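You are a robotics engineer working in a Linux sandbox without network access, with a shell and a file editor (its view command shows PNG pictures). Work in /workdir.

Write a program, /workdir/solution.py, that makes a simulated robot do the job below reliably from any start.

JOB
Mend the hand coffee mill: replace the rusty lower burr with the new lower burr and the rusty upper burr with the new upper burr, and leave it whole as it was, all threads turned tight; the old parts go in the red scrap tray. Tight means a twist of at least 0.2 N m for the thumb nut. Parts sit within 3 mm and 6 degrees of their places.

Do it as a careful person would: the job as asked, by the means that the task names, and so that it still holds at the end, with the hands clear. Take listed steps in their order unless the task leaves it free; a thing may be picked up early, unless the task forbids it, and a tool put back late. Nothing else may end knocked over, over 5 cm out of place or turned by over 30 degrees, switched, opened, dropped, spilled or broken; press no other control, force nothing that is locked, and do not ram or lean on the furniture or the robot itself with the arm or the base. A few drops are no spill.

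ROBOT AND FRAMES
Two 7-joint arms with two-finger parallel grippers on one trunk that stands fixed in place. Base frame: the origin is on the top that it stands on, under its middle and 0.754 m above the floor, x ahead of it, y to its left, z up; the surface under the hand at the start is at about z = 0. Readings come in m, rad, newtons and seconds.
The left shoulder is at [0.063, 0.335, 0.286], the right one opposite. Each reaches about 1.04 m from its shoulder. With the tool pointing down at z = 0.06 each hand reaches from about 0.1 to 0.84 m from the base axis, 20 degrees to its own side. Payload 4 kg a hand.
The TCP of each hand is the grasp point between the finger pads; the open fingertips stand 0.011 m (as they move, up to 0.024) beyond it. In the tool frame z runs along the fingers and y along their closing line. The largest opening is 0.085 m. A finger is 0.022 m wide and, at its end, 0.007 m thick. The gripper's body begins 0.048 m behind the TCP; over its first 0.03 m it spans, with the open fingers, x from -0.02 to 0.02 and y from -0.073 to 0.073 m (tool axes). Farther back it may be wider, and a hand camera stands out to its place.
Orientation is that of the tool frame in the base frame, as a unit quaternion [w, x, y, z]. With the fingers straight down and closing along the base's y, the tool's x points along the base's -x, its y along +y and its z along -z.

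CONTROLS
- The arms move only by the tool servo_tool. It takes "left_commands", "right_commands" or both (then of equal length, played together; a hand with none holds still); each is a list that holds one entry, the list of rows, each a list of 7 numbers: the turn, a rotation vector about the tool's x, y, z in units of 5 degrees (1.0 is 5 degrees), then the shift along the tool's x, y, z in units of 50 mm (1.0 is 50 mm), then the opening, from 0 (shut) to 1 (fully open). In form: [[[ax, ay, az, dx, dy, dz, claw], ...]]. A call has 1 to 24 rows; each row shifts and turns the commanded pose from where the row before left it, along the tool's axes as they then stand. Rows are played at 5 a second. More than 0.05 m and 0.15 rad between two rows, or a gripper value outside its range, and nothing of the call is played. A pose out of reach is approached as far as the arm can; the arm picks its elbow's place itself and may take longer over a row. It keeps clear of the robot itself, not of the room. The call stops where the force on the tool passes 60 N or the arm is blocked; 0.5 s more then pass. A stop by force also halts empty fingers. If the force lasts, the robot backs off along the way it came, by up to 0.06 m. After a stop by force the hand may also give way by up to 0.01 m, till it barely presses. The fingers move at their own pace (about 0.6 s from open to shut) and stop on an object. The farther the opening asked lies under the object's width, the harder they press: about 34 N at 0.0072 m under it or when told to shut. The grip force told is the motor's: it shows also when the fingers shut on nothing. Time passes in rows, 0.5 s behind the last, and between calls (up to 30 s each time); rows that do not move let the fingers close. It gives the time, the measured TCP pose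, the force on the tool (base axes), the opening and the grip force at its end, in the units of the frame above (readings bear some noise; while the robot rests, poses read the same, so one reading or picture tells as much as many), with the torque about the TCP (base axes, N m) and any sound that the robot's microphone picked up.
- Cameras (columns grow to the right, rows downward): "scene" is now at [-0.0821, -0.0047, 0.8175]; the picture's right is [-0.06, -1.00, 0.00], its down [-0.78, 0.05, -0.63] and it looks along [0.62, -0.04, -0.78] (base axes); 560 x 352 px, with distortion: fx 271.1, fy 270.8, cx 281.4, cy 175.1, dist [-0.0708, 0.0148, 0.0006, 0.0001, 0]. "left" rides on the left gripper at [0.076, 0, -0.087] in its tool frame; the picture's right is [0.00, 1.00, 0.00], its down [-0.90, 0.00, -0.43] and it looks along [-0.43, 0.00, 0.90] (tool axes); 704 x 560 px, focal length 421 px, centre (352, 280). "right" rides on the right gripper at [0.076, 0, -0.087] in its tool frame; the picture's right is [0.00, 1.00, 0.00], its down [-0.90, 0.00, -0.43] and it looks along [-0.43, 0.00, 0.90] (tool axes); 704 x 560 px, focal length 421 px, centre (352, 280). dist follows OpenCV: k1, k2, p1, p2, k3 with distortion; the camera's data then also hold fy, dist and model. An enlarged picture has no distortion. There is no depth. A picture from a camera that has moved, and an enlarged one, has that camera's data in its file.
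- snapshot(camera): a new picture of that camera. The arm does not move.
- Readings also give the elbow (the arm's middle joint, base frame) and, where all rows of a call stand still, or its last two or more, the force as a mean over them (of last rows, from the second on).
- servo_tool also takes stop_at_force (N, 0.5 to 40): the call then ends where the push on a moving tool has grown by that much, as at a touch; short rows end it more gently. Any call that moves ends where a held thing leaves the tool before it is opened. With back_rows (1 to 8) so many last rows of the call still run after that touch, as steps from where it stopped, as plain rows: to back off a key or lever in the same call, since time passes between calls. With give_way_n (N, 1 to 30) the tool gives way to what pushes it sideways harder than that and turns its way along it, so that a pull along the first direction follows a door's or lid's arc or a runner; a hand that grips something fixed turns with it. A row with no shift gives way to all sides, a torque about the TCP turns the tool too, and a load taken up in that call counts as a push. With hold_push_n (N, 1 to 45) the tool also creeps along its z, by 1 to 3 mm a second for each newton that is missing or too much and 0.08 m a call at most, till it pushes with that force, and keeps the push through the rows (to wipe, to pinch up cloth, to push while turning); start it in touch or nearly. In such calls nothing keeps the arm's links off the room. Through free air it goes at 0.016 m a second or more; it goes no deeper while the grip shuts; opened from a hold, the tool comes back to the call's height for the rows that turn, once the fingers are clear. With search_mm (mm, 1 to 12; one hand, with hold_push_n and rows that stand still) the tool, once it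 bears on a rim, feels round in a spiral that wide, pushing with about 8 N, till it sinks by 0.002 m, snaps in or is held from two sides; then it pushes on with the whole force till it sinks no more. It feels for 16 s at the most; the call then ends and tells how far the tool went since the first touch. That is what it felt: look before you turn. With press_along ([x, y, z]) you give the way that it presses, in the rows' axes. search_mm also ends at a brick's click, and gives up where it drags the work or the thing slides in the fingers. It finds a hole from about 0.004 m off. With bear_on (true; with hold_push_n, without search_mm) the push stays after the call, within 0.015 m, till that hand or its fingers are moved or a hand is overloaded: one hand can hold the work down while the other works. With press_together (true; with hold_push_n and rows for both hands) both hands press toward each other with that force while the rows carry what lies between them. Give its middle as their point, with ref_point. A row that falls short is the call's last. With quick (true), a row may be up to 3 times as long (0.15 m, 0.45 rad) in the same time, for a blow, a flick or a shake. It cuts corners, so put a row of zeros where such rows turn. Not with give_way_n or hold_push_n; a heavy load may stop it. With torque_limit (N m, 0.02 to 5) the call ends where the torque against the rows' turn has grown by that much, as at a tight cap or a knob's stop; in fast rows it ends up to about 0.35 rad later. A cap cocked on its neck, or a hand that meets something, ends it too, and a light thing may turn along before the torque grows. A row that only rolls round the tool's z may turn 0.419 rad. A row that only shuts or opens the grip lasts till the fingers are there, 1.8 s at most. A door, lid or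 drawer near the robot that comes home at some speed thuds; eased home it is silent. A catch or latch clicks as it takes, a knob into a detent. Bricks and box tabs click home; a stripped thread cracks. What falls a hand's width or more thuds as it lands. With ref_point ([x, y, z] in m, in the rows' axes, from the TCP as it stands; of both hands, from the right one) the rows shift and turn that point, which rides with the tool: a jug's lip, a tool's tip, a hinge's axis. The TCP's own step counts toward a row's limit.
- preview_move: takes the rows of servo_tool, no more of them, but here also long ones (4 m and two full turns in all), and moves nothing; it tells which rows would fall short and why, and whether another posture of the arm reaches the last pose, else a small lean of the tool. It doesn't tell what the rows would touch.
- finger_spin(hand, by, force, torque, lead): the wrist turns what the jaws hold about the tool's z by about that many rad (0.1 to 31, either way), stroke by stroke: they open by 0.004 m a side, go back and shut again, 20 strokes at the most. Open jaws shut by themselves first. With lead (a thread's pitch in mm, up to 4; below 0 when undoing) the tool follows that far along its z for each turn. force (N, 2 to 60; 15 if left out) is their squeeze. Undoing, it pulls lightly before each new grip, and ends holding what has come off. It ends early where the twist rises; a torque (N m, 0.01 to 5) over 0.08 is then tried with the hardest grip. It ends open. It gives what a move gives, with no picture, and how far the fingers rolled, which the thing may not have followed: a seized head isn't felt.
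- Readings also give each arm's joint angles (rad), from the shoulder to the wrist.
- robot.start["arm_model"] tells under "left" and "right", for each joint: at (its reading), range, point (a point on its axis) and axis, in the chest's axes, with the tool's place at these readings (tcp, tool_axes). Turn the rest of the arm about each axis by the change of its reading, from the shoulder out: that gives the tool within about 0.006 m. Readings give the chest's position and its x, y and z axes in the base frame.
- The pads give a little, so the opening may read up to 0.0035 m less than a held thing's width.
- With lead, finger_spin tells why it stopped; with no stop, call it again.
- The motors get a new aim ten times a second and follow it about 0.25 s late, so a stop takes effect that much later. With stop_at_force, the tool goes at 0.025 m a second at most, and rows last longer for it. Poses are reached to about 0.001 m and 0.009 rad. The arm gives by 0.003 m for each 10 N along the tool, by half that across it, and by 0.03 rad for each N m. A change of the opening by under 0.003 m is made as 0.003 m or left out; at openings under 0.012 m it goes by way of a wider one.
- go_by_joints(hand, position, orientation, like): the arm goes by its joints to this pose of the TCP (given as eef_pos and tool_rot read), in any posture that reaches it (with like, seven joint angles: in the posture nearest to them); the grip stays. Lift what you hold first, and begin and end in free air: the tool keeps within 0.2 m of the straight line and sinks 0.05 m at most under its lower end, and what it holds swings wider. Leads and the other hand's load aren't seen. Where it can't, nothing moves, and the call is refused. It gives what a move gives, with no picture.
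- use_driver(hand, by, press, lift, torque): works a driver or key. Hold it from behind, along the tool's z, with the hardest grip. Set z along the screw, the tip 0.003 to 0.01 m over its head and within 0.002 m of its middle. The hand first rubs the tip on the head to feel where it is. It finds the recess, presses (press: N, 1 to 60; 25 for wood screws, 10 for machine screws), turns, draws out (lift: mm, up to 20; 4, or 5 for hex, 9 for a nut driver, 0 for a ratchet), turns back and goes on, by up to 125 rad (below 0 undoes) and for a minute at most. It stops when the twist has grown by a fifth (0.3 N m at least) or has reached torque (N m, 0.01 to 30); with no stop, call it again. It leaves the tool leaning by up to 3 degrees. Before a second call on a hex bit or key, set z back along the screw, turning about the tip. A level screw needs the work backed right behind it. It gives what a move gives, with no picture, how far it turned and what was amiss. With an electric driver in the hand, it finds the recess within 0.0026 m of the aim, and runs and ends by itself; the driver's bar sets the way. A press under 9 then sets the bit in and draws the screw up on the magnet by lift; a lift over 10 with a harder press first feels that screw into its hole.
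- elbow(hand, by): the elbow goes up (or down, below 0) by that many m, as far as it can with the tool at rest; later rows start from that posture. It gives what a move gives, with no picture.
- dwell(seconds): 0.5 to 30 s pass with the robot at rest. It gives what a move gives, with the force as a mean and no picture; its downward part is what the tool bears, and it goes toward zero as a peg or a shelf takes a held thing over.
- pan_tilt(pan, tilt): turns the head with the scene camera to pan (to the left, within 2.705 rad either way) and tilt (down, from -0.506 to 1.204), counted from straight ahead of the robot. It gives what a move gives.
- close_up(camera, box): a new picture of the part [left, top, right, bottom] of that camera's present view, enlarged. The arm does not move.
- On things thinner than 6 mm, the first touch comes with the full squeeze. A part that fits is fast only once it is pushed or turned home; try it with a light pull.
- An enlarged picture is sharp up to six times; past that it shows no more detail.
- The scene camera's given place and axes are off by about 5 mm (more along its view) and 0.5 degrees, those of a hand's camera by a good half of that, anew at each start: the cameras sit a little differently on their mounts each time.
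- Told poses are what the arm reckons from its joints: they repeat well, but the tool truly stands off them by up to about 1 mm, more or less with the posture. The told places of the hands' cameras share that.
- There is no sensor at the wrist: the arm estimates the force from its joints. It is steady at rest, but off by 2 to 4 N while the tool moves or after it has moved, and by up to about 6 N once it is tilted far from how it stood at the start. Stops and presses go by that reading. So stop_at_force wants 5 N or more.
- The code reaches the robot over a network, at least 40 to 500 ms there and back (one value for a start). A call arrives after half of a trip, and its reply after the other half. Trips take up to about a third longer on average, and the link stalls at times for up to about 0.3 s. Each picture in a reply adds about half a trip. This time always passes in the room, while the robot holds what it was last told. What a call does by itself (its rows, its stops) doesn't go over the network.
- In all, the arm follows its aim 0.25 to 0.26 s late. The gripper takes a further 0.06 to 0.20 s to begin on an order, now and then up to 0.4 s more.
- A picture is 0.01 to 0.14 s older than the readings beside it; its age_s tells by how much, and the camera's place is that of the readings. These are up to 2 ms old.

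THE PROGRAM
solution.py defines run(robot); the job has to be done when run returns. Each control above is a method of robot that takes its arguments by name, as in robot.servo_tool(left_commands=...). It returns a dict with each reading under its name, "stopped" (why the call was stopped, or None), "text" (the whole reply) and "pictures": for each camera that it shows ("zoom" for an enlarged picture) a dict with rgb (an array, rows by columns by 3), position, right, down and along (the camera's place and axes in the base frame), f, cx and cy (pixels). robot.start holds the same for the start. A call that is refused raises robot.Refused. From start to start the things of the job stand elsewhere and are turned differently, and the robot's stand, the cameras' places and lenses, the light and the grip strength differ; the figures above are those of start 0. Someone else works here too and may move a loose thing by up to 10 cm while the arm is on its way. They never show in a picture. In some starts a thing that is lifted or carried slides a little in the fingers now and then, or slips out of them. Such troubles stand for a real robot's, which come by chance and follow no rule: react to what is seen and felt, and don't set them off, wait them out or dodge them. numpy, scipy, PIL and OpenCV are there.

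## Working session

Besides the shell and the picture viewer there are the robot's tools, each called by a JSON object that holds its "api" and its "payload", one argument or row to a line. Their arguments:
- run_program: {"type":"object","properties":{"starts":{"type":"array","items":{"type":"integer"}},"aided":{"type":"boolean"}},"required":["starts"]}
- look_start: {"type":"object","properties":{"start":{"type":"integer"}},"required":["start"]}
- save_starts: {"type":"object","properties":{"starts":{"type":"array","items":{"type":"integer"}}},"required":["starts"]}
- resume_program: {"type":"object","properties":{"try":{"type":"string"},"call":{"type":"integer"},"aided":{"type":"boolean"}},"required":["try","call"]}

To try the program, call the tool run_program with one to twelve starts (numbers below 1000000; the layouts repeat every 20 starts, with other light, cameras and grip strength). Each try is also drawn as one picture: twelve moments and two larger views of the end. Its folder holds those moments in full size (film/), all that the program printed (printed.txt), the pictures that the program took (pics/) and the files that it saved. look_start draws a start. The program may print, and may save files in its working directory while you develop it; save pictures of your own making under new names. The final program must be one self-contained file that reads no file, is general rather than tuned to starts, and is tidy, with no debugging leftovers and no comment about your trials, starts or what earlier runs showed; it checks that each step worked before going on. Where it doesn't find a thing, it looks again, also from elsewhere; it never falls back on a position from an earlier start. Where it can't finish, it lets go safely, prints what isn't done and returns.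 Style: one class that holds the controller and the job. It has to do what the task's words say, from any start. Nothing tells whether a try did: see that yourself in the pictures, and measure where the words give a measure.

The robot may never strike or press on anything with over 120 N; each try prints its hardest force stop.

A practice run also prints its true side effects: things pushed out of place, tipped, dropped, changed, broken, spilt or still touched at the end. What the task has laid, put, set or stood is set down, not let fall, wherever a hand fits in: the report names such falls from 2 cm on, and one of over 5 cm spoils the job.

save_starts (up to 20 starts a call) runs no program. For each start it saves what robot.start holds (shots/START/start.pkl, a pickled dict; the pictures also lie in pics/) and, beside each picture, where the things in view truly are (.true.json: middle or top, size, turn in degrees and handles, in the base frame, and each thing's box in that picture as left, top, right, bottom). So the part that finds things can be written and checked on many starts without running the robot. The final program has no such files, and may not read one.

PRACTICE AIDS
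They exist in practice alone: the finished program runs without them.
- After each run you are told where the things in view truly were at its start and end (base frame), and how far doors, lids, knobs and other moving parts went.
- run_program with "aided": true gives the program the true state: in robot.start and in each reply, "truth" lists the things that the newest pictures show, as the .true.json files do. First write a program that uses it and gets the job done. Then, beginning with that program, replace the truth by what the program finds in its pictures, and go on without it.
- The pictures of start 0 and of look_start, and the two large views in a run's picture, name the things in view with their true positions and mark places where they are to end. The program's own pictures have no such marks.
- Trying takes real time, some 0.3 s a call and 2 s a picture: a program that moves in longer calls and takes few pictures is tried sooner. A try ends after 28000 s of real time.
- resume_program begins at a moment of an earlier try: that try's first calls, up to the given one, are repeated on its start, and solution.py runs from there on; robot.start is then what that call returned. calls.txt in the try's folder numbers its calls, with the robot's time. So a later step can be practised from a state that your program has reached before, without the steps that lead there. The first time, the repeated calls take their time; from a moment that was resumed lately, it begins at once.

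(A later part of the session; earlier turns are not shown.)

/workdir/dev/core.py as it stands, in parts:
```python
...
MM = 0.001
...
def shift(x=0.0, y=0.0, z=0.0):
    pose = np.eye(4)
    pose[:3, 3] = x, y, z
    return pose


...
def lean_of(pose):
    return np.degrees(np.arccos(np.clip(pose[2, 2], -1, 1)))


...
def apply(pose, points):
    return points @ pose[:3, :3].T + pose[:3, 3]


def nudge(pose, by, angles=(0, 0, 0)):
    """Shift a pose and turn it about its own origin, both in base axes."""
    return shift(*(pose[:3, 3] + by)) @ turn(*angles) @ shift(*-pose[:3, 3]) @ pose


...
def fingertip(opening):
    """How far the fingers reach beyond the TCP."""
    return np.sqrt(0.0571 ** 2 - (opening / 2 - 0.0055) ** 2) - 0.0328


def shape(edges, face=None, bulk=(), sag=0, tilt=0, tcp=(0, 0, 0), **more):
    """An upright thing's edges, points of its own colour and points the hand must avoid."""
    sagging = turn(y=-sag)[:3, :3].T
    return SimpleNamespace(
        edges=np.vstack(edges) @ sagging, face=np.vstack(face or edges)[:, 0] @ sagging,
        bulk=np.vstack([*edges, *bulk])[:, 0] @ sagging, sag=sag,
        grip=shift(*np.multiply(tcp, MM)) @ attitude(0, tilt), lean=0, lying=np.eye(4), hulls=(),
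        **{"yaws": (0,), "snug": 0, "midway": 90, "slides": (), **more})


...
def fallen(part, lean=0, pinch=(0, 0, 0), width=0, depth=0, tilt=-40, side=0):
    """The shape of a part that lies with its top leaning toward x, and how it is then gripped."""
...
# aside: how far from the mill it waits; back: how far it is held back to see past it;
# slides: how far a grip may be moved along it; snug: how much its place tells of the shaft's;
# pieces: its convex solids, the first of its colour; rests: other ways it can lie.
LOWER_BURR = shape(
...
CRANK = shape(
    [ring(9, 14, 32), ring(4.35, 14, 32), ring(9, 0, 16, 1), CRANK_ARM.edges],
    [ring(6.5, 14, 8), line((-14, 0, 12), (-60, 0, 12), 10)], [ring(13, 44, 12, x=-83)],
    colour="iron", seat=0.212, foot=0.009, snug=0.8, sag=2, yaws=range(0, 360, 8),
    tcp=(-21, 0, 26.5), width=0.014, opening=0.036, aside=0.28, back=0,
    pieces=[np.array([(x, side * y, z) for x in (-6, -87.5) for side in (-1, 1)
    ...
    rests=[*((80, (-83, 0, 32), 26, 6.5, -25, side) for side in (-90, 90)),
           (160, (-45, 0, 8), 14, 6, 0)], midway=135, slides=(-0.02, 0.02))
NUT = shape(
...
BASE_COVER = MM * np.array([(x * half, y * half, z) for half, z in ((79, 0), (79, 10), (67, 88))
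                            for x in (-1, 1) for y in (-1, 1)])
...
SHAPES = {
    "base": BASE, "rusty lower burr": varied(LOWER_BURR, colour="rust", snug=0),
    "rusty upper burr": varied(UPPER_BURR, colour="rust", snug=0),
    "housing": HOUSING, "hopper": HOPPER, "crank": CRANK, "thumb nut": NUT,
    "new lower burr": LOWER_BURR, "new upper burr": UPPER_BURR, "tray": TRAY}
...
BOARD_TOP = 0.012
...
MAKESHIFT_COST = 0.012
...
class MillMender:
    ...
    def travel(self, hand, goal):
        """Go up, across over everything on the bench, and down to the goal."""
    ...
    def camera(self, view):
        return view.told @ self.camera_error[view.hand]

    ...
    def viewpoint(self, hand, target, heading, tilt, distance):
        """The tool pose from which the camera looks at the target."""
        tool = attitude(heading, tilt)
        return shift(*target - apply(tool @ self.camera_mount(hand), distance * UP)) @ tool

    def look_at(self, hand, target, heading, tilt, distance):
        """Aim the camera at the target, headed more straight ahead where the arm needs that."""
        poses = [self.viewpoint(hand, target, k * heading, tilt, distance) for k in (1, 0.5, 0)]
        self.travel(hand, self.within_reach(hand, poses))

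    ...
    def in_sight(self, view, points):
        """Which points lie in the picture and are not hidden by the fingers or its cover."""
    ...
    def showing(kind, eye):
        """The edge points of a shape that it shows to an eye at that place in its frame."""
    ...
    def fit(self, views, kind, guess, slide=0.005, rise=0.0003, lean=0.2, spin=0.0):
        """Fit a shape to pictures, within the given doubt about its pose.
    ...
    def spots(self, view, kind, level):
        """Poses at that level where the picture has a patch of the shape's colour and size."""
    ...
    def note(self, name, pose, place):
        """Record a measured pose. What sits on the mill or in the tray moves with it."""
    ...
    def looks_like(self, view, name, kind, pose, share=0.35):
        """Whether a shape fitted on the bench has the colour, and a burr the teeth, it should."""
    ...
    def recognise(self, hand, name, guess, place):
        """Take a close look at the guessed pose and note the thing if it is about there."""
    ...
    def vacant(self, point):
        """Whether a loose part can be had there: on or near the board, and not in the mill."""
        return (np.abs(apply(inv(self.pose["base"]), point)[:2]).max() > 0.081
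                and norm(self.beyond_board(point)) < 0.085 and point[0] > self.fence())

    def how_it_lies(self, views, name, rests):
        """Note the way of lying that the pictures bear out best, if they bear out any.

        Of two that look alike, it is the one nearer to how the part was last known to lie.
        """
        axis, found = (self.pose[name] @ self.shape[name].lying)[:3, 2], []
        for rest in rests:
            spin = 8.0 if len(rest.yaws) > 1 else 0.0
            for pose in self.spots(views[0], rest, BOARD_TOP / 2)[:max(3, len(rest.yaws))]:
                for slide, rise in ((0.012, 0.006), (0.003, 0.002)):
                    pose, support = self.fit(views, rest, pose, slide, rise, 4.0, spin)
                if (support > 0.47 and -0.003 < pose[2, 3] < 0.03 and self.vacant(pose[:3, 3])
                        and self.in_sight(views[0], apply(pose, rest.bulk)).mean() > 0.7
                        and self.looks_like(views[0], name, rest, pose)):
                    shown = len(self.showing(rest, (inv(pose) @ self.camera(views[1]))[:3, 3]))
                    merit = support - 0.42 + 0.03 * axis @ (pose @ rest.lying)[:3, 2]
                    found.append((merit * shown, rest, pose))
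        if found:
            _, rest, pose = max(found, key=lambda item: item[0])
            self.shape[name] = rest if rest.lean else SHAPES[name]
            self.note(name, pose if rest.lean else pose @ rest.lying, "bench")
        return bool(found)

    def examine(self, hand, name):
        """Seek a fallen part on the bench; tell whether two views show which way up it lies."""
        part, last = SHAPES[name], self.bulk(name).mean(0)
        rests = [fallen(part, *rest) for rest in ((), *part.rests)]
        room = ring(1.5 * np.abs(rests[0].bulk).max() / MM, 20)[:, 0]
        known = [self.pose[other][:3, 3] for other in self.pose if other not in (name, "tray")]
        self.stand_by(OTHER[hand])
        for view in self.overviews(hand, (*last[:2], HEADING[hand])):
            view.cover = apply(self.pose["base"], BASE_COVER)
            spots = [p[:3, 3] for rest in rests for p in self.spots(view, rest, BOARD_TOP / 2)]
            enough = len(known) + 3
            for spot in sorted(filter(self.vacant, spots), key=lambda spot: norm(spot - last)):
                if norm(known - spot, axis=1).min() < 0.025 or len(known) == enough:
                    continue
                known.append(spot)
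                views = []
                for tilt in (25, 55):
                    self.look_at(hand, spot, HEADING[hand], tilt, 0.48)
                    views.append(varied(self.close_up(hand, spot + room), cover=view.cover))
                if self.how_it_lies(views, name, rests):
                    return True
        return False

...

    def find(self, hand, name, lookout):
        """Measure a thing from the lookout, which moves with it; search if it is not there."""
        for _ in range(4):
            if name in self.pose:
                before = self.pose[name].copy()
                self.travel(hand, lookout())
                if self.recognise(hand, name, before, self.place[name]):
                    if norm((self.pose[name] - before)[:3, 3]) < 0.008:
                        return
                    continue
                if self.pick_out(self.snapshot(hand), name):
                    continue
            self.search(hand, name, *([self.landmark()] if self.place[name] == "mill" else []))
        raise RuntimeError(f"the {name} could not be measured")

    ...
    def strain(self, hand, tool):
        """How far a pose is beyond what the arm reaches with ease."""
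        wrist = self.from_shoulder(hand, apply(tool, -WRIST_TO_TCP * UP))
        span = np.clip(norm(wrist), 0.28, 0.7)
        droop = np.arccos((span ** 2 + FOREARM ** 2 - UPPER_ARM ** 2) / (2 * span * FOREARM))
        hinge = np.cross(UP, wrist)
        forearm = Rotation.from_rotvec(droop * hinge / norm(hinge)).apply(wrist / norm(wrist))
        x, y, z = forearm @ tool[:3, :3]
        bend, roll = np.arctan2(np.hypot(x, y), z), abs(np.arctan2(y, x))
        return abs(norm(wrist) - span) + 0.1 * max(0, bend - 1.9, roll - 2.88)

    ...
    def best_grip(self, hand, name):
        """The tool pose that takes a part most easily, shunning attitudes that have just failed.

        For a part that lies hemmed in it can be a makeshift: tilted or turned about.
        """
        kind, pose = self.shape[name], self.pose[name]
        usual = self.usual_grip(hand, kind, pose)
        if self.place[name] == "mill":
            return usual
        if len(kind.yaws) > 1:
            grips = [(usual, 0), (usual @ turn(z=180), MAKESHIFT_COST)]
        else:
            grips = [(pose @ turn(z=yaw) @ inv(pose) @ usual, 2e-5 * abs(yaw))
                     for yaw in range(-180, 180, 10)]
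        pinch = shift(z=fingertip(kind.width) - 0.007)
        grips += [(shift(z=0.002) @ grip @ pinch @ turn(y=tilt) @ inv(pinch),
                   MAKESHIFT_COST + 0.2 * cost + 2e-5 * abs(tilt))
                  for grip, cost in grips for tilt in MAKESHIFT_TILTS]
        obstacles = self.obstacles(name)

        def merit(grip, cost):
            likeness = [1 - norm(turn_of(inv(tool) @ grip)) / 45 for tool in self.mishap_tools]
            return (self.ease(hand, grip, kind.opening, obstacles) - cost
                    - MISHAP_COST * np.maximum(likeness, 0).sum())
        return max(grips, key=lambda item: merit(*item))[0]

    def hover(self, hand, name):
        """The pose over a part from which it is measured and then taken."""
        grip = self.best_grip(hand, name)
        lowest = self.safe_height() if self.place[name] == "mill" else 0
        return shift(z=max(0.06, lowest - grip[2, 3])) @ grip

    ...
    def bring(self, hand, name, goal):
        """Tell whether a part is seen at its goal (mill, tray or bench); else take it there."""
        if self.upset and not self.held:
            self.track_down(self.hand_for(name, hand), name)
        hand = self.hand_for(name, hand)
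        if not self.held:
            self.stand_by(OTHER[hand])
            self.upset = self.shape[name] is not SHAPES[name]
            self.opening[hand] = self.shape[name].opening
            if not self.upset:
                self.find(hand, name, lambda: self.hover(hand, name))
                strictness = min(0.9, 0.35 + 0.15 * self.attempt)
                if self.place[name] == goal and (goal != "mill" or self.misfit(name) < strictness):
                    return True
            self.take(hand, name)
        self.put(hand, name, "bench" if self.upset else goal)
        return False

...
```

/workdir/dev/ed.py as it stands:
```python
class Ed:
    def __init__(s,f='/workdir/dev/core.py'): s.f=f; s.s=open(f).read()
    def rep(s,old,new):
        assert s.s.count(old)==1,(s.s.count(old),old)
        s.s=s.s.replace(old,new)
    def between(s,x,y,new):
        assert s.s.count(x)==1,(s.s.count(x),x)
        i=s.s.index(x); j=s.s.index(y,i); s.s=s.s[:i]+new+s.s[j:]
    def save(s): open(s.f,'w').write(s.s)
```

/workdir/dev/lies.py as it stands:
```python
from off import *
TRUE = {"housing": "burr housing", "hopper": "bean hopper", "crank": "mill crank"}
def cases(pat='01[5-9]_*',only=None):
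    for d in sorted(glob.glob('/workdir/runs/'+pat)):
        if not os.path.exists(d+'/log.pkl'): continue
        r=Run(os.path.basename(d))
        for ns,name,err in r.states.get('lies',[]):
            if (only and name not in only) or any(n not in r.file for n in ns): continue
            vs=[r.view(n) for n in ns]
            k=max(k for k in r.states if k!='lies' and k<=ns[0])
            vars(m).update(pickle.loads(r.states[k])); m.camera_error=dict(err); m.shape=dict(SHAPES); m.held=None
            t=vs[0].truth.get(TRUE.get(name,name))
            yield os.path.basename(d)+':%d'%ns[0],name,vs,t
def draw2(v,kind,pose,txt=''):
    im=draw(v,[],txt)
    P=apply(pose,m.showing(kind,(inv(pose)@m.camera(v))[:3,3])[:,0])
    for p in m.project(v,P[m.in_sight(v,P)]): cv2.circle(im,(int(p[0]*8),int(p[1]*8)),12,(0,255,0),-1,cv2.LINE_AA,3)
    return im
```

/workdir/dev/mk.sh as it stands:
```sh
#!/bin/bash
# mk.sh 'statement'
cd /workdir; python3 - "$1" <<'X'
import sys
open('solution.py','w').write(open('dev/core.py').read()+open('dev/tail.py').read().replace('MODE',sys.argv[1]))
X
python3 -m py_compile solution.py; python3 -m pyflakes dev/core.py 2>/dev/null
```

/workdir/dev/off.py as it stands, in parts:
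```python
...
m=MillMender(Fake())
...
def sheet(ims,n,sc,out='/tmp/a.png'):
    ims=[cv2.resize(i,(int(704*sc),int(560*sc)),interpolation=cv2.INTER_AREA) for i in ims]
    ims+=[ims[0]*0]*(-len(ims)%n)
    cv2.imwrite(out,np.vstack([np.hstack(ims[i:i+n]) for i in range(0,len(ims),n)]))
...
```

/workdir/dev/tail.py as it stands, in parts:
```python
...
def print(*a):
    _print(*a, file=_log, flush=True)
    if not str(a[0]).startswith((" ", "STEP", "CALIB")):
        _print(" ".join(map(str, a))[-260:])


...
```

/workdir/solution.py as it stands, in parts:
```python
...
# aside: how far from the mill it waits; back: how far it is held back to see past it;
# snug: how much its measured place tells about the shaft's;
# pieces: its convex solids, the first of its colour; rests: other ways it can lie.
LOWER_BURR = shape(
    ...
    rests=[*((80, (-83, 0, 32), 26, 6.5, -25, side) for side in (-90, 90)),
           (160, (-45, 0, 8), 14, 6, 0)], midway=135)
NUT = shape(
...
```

View /tmp/a.png

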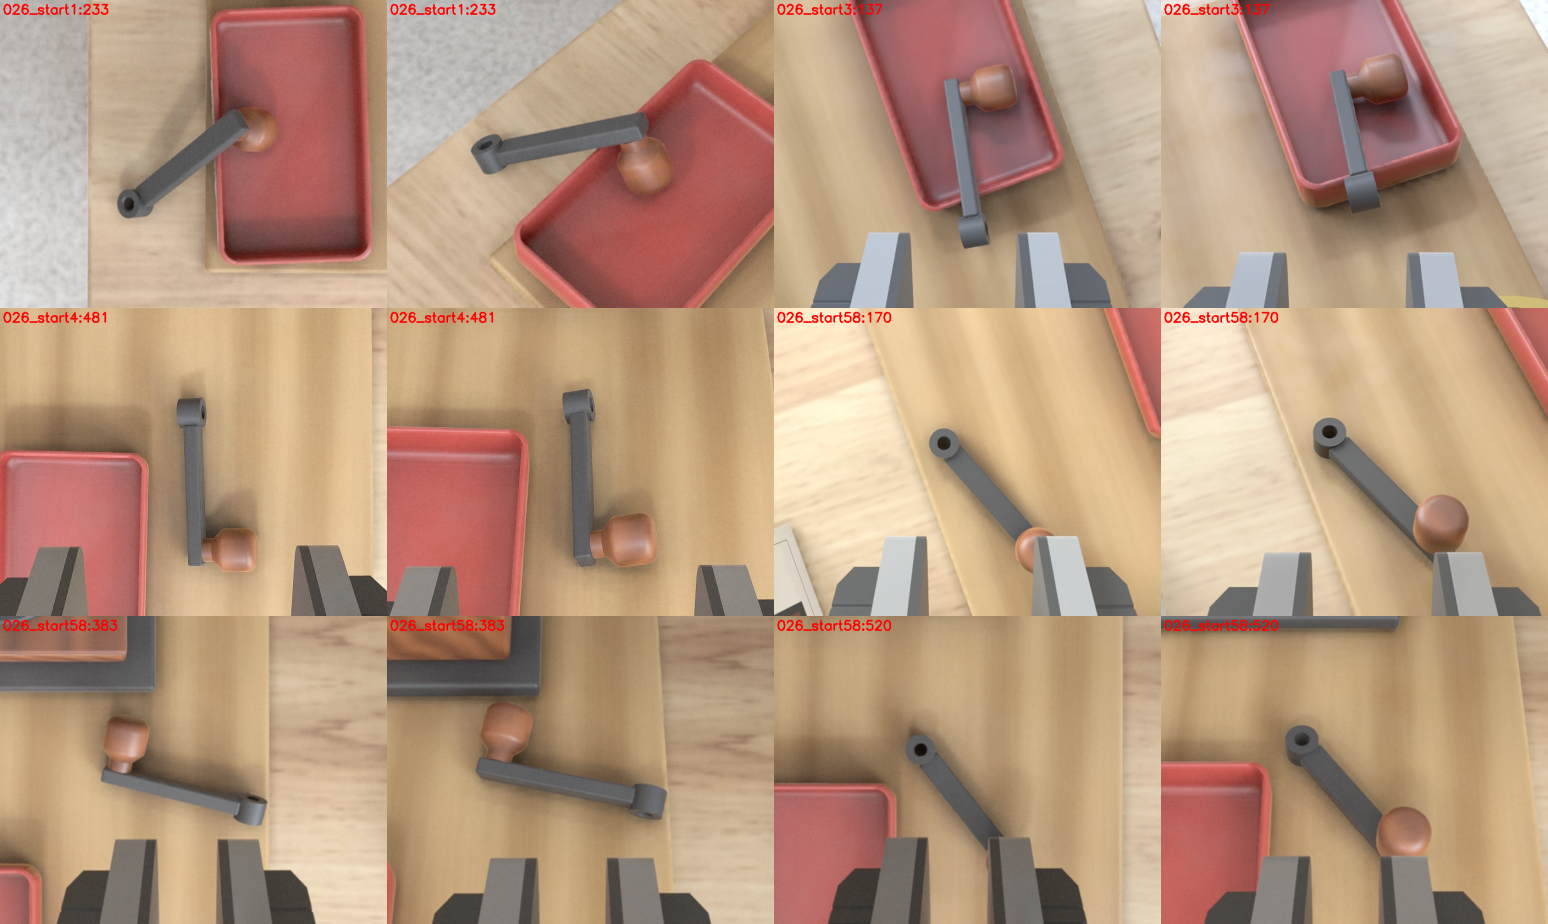

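```bash
cd /workdir/dev && cat > t7.py <<'X'
from lies import *
ims=[]
rests=[fallen(CRANK,*r) for r in ((),*CRANK.rests)]
for tag,name,vs,t in cases('026_*'):
    if tag[4:] not in ('start1:233','start3:137','start4:481','start58:170','start58:383','start58:520'): continue
    for v in vs: v.cover=apply(m.pose['base'],BASE_COVER)
    t0=time.time(); best=[]
    for i,rest in enumerate(rests):
        def settle(pose,lean):
            pose,_=m.fit(vs,rest,pose,0.012,0.006,lean,8.0)
            return m.fit(vs,rest,pose,0.003,0.002,4.0,8.0)
        F=[settle(p,4.0) for p in m.spots(vs[0],rest,0.006)[:16]]
        F=[f for f in F if m.looks_like(vs[0],name,rest,f[0])]
        if not F: print(tag,i,'none'); continue
        h=[max(f[1] for f in F)]; n=len(F)
        rng=np.random.default_rng(0)
        for rnd in range(4):
            F=sorted(F,key=lambda f:-f[1])[:2]
            F+=[settle(nudge(p,rng.normal(0,0.008,3),rng.normal(0,8,3)),10.0) for p,_ in F for k in range(3)]
            F=[f for f in F if m.looks_like(vs[0],name,rest,f[0])]
            h.append(max(f[1] for f in F))
        p,s=max(F,key=lambda f:f[1]); best.append((s,rest,p))
        print(tag,i,n,np.round(h,2),round(lean_of(p)),p[:3,3]*1000)
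    s,rest,p=max(best,key=lambda b:b[0]); print(time.time()-t0)
    ims+=[draw2(v,rest,p,f'{tag} {s:.2f}') for v in vs]
sheet(ims,4,0.55)
X
python3 t7.py
```

```text
026_start1:233 0 12 [0.36 0.37 0.4  0.43 0.45] 43 [667.03 239.58  23.35]
026_start1:233 1 14 [0.34 0.34 0.36 0.36 0.38] 30 [652.67 249.28  20.01]
026_start1:233 2 11 [0.33 0.34 0.36 0.36 0.37] 33 [676.55 235.68   7.7 ]
026_start1:233 3 16 [0.41 0.63 0.63 0.64 0.64] 22 [653.21 245.17   9.66]
29.58429503440857
026_start3:137 0 9 [0.35 0.35 0.35 0.35 0.35] 5 [584.08 177.48  11.34]
026_start3:137 1 10 [0.43 0.49 0.54 0.54 0.54] 18 [596.61 169.1   29.54]
026_start3:137 2 12 [0.37 0.37 0.44 0.44 0.45] 18 [598.59 179.26  18.34]
026_start3:137 3 8 [0.39 0.39 0.39 0.39 0.39] 1 [587.64 175.51  14.39]
29.11699604988098
026_start4:481 0 10 [0.34 0.36 0.36 0.38 0.38] 8 [471.38 225.68  -3.85]
026_start4:481 1 11 [0.41 0.42 0.46 0.46 0.47] 13 [482.03 261.27 -10.99]
026_start4:481 2 11 [0.46 0.48 0.48 0.48 0.49] 5 [455.91 225.39  13.72]
026_start4:481 3 13 [0.36 0.36 0.36 0.36 0.36] 5 [471.57 229.09  19.02]
25.301732301712036
026_start58:170 0 12 [0.64 0.67 0.68 0.68 0.68] 3 [394.63 204.02  11.6 ]
026_start58:170 1 8 [0.35 0.42 0.42 0.42 0.43] 29 [409.1  212.79  12.62]
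026_start58:170 2 13 [0.46 0.5  0.5  0.5  0.5 ] 29 [377.82 199.11  17.66]
026_start58:170 3 12 [0.56 0.6  0.6  0.6  0.61] 21 [393.14 207.3   -3.73]
23.747762203216553
026_start58:383 0 6 [0.38 0.38 0.38 0.38 0.38] 5 [422.31 152.23  15.81]
026_start58:383 1 7 [0.42 0.42 0.44 0.44 0.44] 11 [410.77 146.84  23.54]
026_start58:383 2 8 [0.38 0.41 0.42 0.42 0.42] 10 [416.47 170.17  14.94]
026_start58:383 3 9 [0.32 0.33 0.38 0.38 0.38] 20 [426.38 150.78  -7.46]
23.00080108642578
026_start58:520 0 12 [0.6  0.6  0.6  0.67 0.67] 3 [456.96 214.11  12.64]
026_start58:520 1 11 [0.41 0.46 0.46 0.46 0.46] 30 [471.5  224.12  19.39]
026_start58:520 2 10 [0.41 0.48 0.49 0.5  0.5 ] 31 [472.56 222.84  19.76]
026_start58:520 3 12 [0.51 0.61 0.61 0.61 0.61] 20 [459.22 211.55  -2.84]
18.343973398208618
```

View /tmp/a.png

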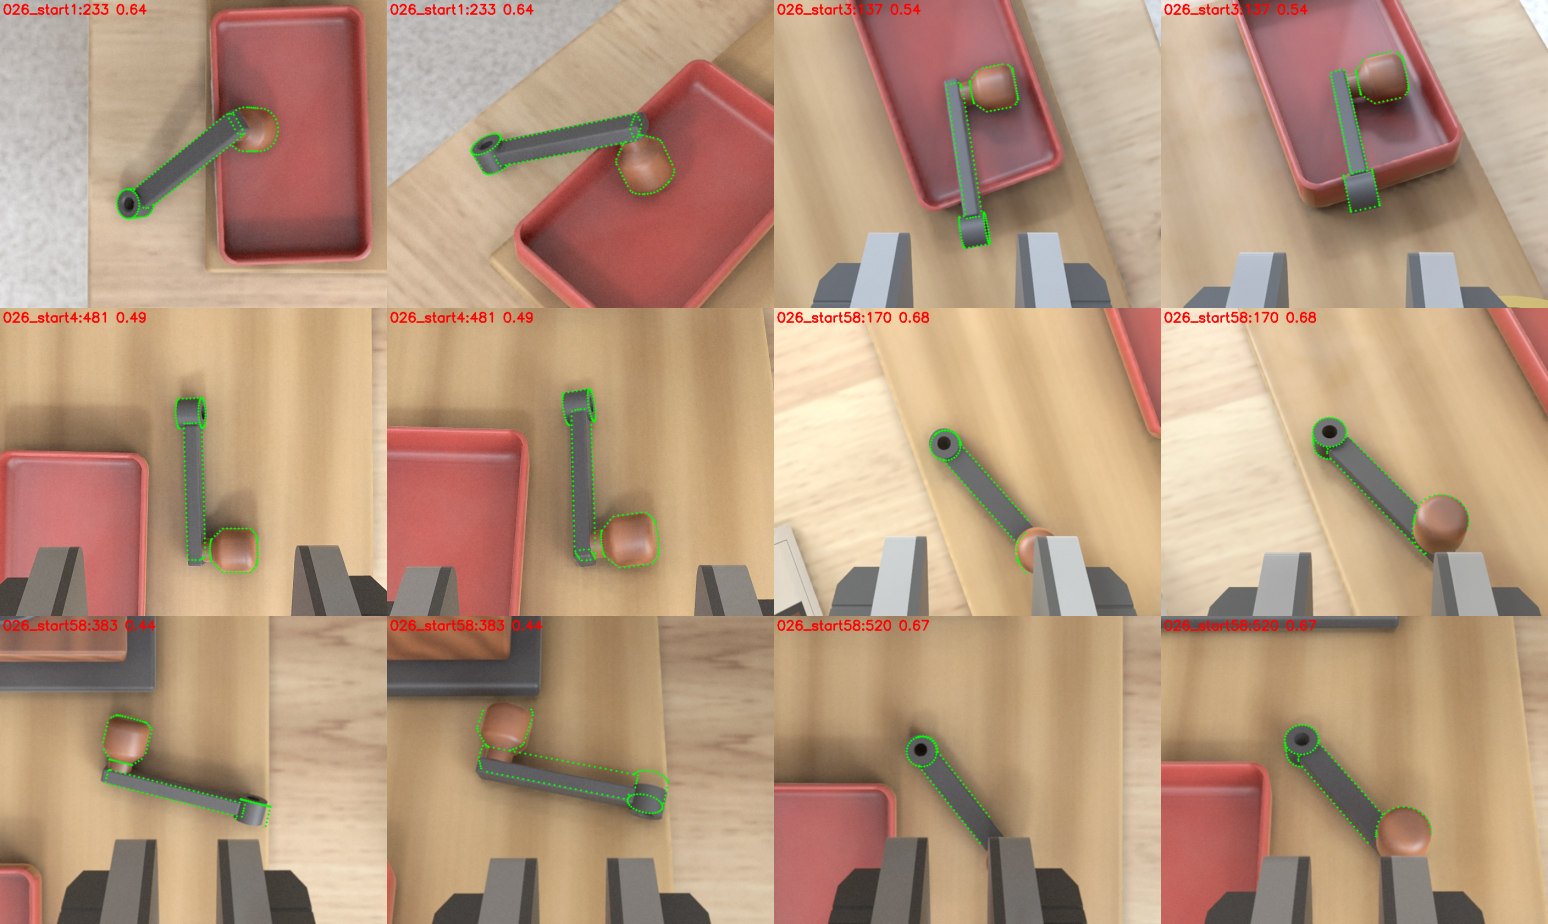

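```bash
cd /workdir/dev && python3 - <<'X'
from ed import Ed
e=Ed()
e.rep('"slides": (), ','')
e.rep(', midway=135, slides=(-0.02, 0.02))',', midway=135)')
e.rep('''# slides: how far a grip may be moved along it; snug: how much its place tells of the shaft's;
''','''# snug: how much its measured place tells about the shaft's;
''')
e.between('''    def how_it_lies(''','''    def examine(''','''    def try_rest(self, views, name, rest, guess, lean):
        """Fit a way of lying to two pictures. Gives its merit, the way of lying and the pose.

        Of two that look alike, the one nearer to how the part was last known to lie counts more.
        """
        spin = 8.0 if len(rest.yaws) > 1 else 0.0
        pose, _ = self.fit(views, rest, guess, 0.012, 0.006, lean, spin)
        pose, support = self.fit(views, rest, pose, 0.003, 0.002, 4.0, spin)
        if not (-0.003 < pose[2, 3] < 0.035 and self.vacant(pose[:3, 3])
                and max(self.in_sight(view, apply(pose, rest.bulk)).mean() for view in views) > 0.7
                and self.looks_like(views[0], name, rest, pose)):
            return -np.inf, rest, pose
        support -= 0.002 * max(0, lean_of(pose) - 5)
        if support < 0.47:
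            return support - 0.47, rest, pose
        shown = len(self.showing(rest, (inv(pose) @ self.camera(views[1]))[:3, 3]))
        likeness = (self.pose[name] @ self.shape[name].lying)[:3, 2] @ (pose @ rest.lying)[:3, 2]
        return (support - 0.42 + 0.03 * likeness) * shown, rest, pose

    def how_it_lies(self, views, name, rests):
        """Note the way of lying that the pictures bear out best, if they bear out any."""
        random = np.random.default_rng(0)
        tries = [self.try_rest(views, name, rest, pose, 4.0) for rest in rests
                 for pose in self.spots(views[0], rest, BOARD_TOP / 2)[:max(3, len(rest.yaws))]]
        for _ in range(4):
            tries = sorted(tries, key=lambda item: -item[0])[:3]
            tries += [self.try_rest(views, name, rest, nudge(pose, by * MM, angles), 10.0)
                      for merit, rest, pose in tries if merit > -0.12
                      for by, angles in random.normal(0, 8, (3, 2, 3))]
        merit, rest, pose = max(tries, key=lambda item: item[0], default=(0, None, None))
        if merit > 0:
            self.shape[name] = rest if rest.lean else SHAPES[name]
            self.note(name, pose if rest.lean else pose @ rest.lying, "bench")
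        return merit > 0

''')
e.rep('''        """Aim the camera at the target, headed more straight ahead where the arm needs that."""
        poses = [self.viewpoint(hand, target, k * heading, tilt, distance) for k in (1, 0.5, 0)]
''','''        """Aim the camera at the target, with another heading where the arm needs that."""
        poses = [self.viewpoint(hand, target, share * heading, tilt, distance)
                 for share in (1, 0.5, 0, 1.4)]
''')
e.rep('''        return abs(norm(wrist) - span) + 0.1 * max(0, bend - 1.9, roll - 2.88)''',
'''        return abs(norm(wrist) - span) + max(0, -wrist[0]) + 0.1 * max(0, bend - 1.9, roll - 2.88)''')
e.rep('''        For a part that lies hemmed in it can be a makeshift: tilted or turned about.''',
'''        For a part that lies hemmed in it can be a makeshift: tilted, turned about or moved along.''')
e.rep('''        pinch = shift(z=fingertip(kind.width) - 0.007)
''','''        if name == "crank" and kind.lean > 90:
            grips += [(shift(*by * (pose @ kind.lying)[:3, 0]) @ grip, cost + MAKESHIFT_COST / 2)
                      for grip, cost in grips for by in (-0.02, 0.02)]
        pinch = shift(z=fingertip(kind.width) - 0.007)
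''')
e.rep('''    def find(self, hand, name, lookout):''','''    def propped(self, hand, name):
        """Whether a loose part leans on something other than the board's edge."""
        if self.place[name] == "mill" or lean_of(self.pose[name]) < 6:
            return False
        self.travel(hand, self.hover(hand, name))
        return not self.recognise(hand, name, self.pose[name], "bench")

    def find(self, hand, name, lookout):''')
e.rep('''            self.upset = self.shape[name] is not SHAPES[name]
            self.opening[hand] = self.shape[name].opening
''','''            self.opening[hand] = self.shape[name].opening
            self.upset = self.shape[name] is not SHAPES[name] or (
                self.upset and self.propped(hand, name))
''')
e.save()
X
(python3 t6.py '02[0-6]_*' 0 2 > /tmp/o0 2>&1 & python3 t6.py '02[0-6]_*' 1 2 > /tmp/o1 2>&1; wait; sort /tmp/o0 /tmp/o1)
```

```text
MISS 026_start58:379 crank 76 [0.41 0.14 0.03] [0.3  0.34]
MISS 026_start58:383 crank 76 [0.41 0.14 0.03] [0.04 0.07]
MISS 026_start58:397 crank 76 [0.41 0.14 0.03] [0.28 0.32]
WRONG 023_start58:143 thumb nut 140 got 11 [ 1.  3. -5.]
WRONG 024_start10:147 thumb nut 140 got 6 [ 1. -1. -1.]
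WRONG 024_start1:385 thumb nut 143 got 30 [ 2.  2. -3.]
WRONG 024_start9:111 crank 76 got 75 [-1.  0.  8.]
WRONG 026_start58:520 crank 2 got 3 [ 5. -7.  3.]
{'time': 407.779949426651, 'good': 69, 'wrong': 3, 'absent': 8, 'miss': 1}
{'time': 419.43350887298584, 'good': 73, 'wrong': 2, 'absent': 5, 'miss': 2}
```

```bash
cd /workdir && awk 'length>100{print FILENAME": "FNR}' dev/core.py; dev/mk.sh 'm.mend()'; cp dev/core.py dev/core_027.py
```

```text
(no output)
```

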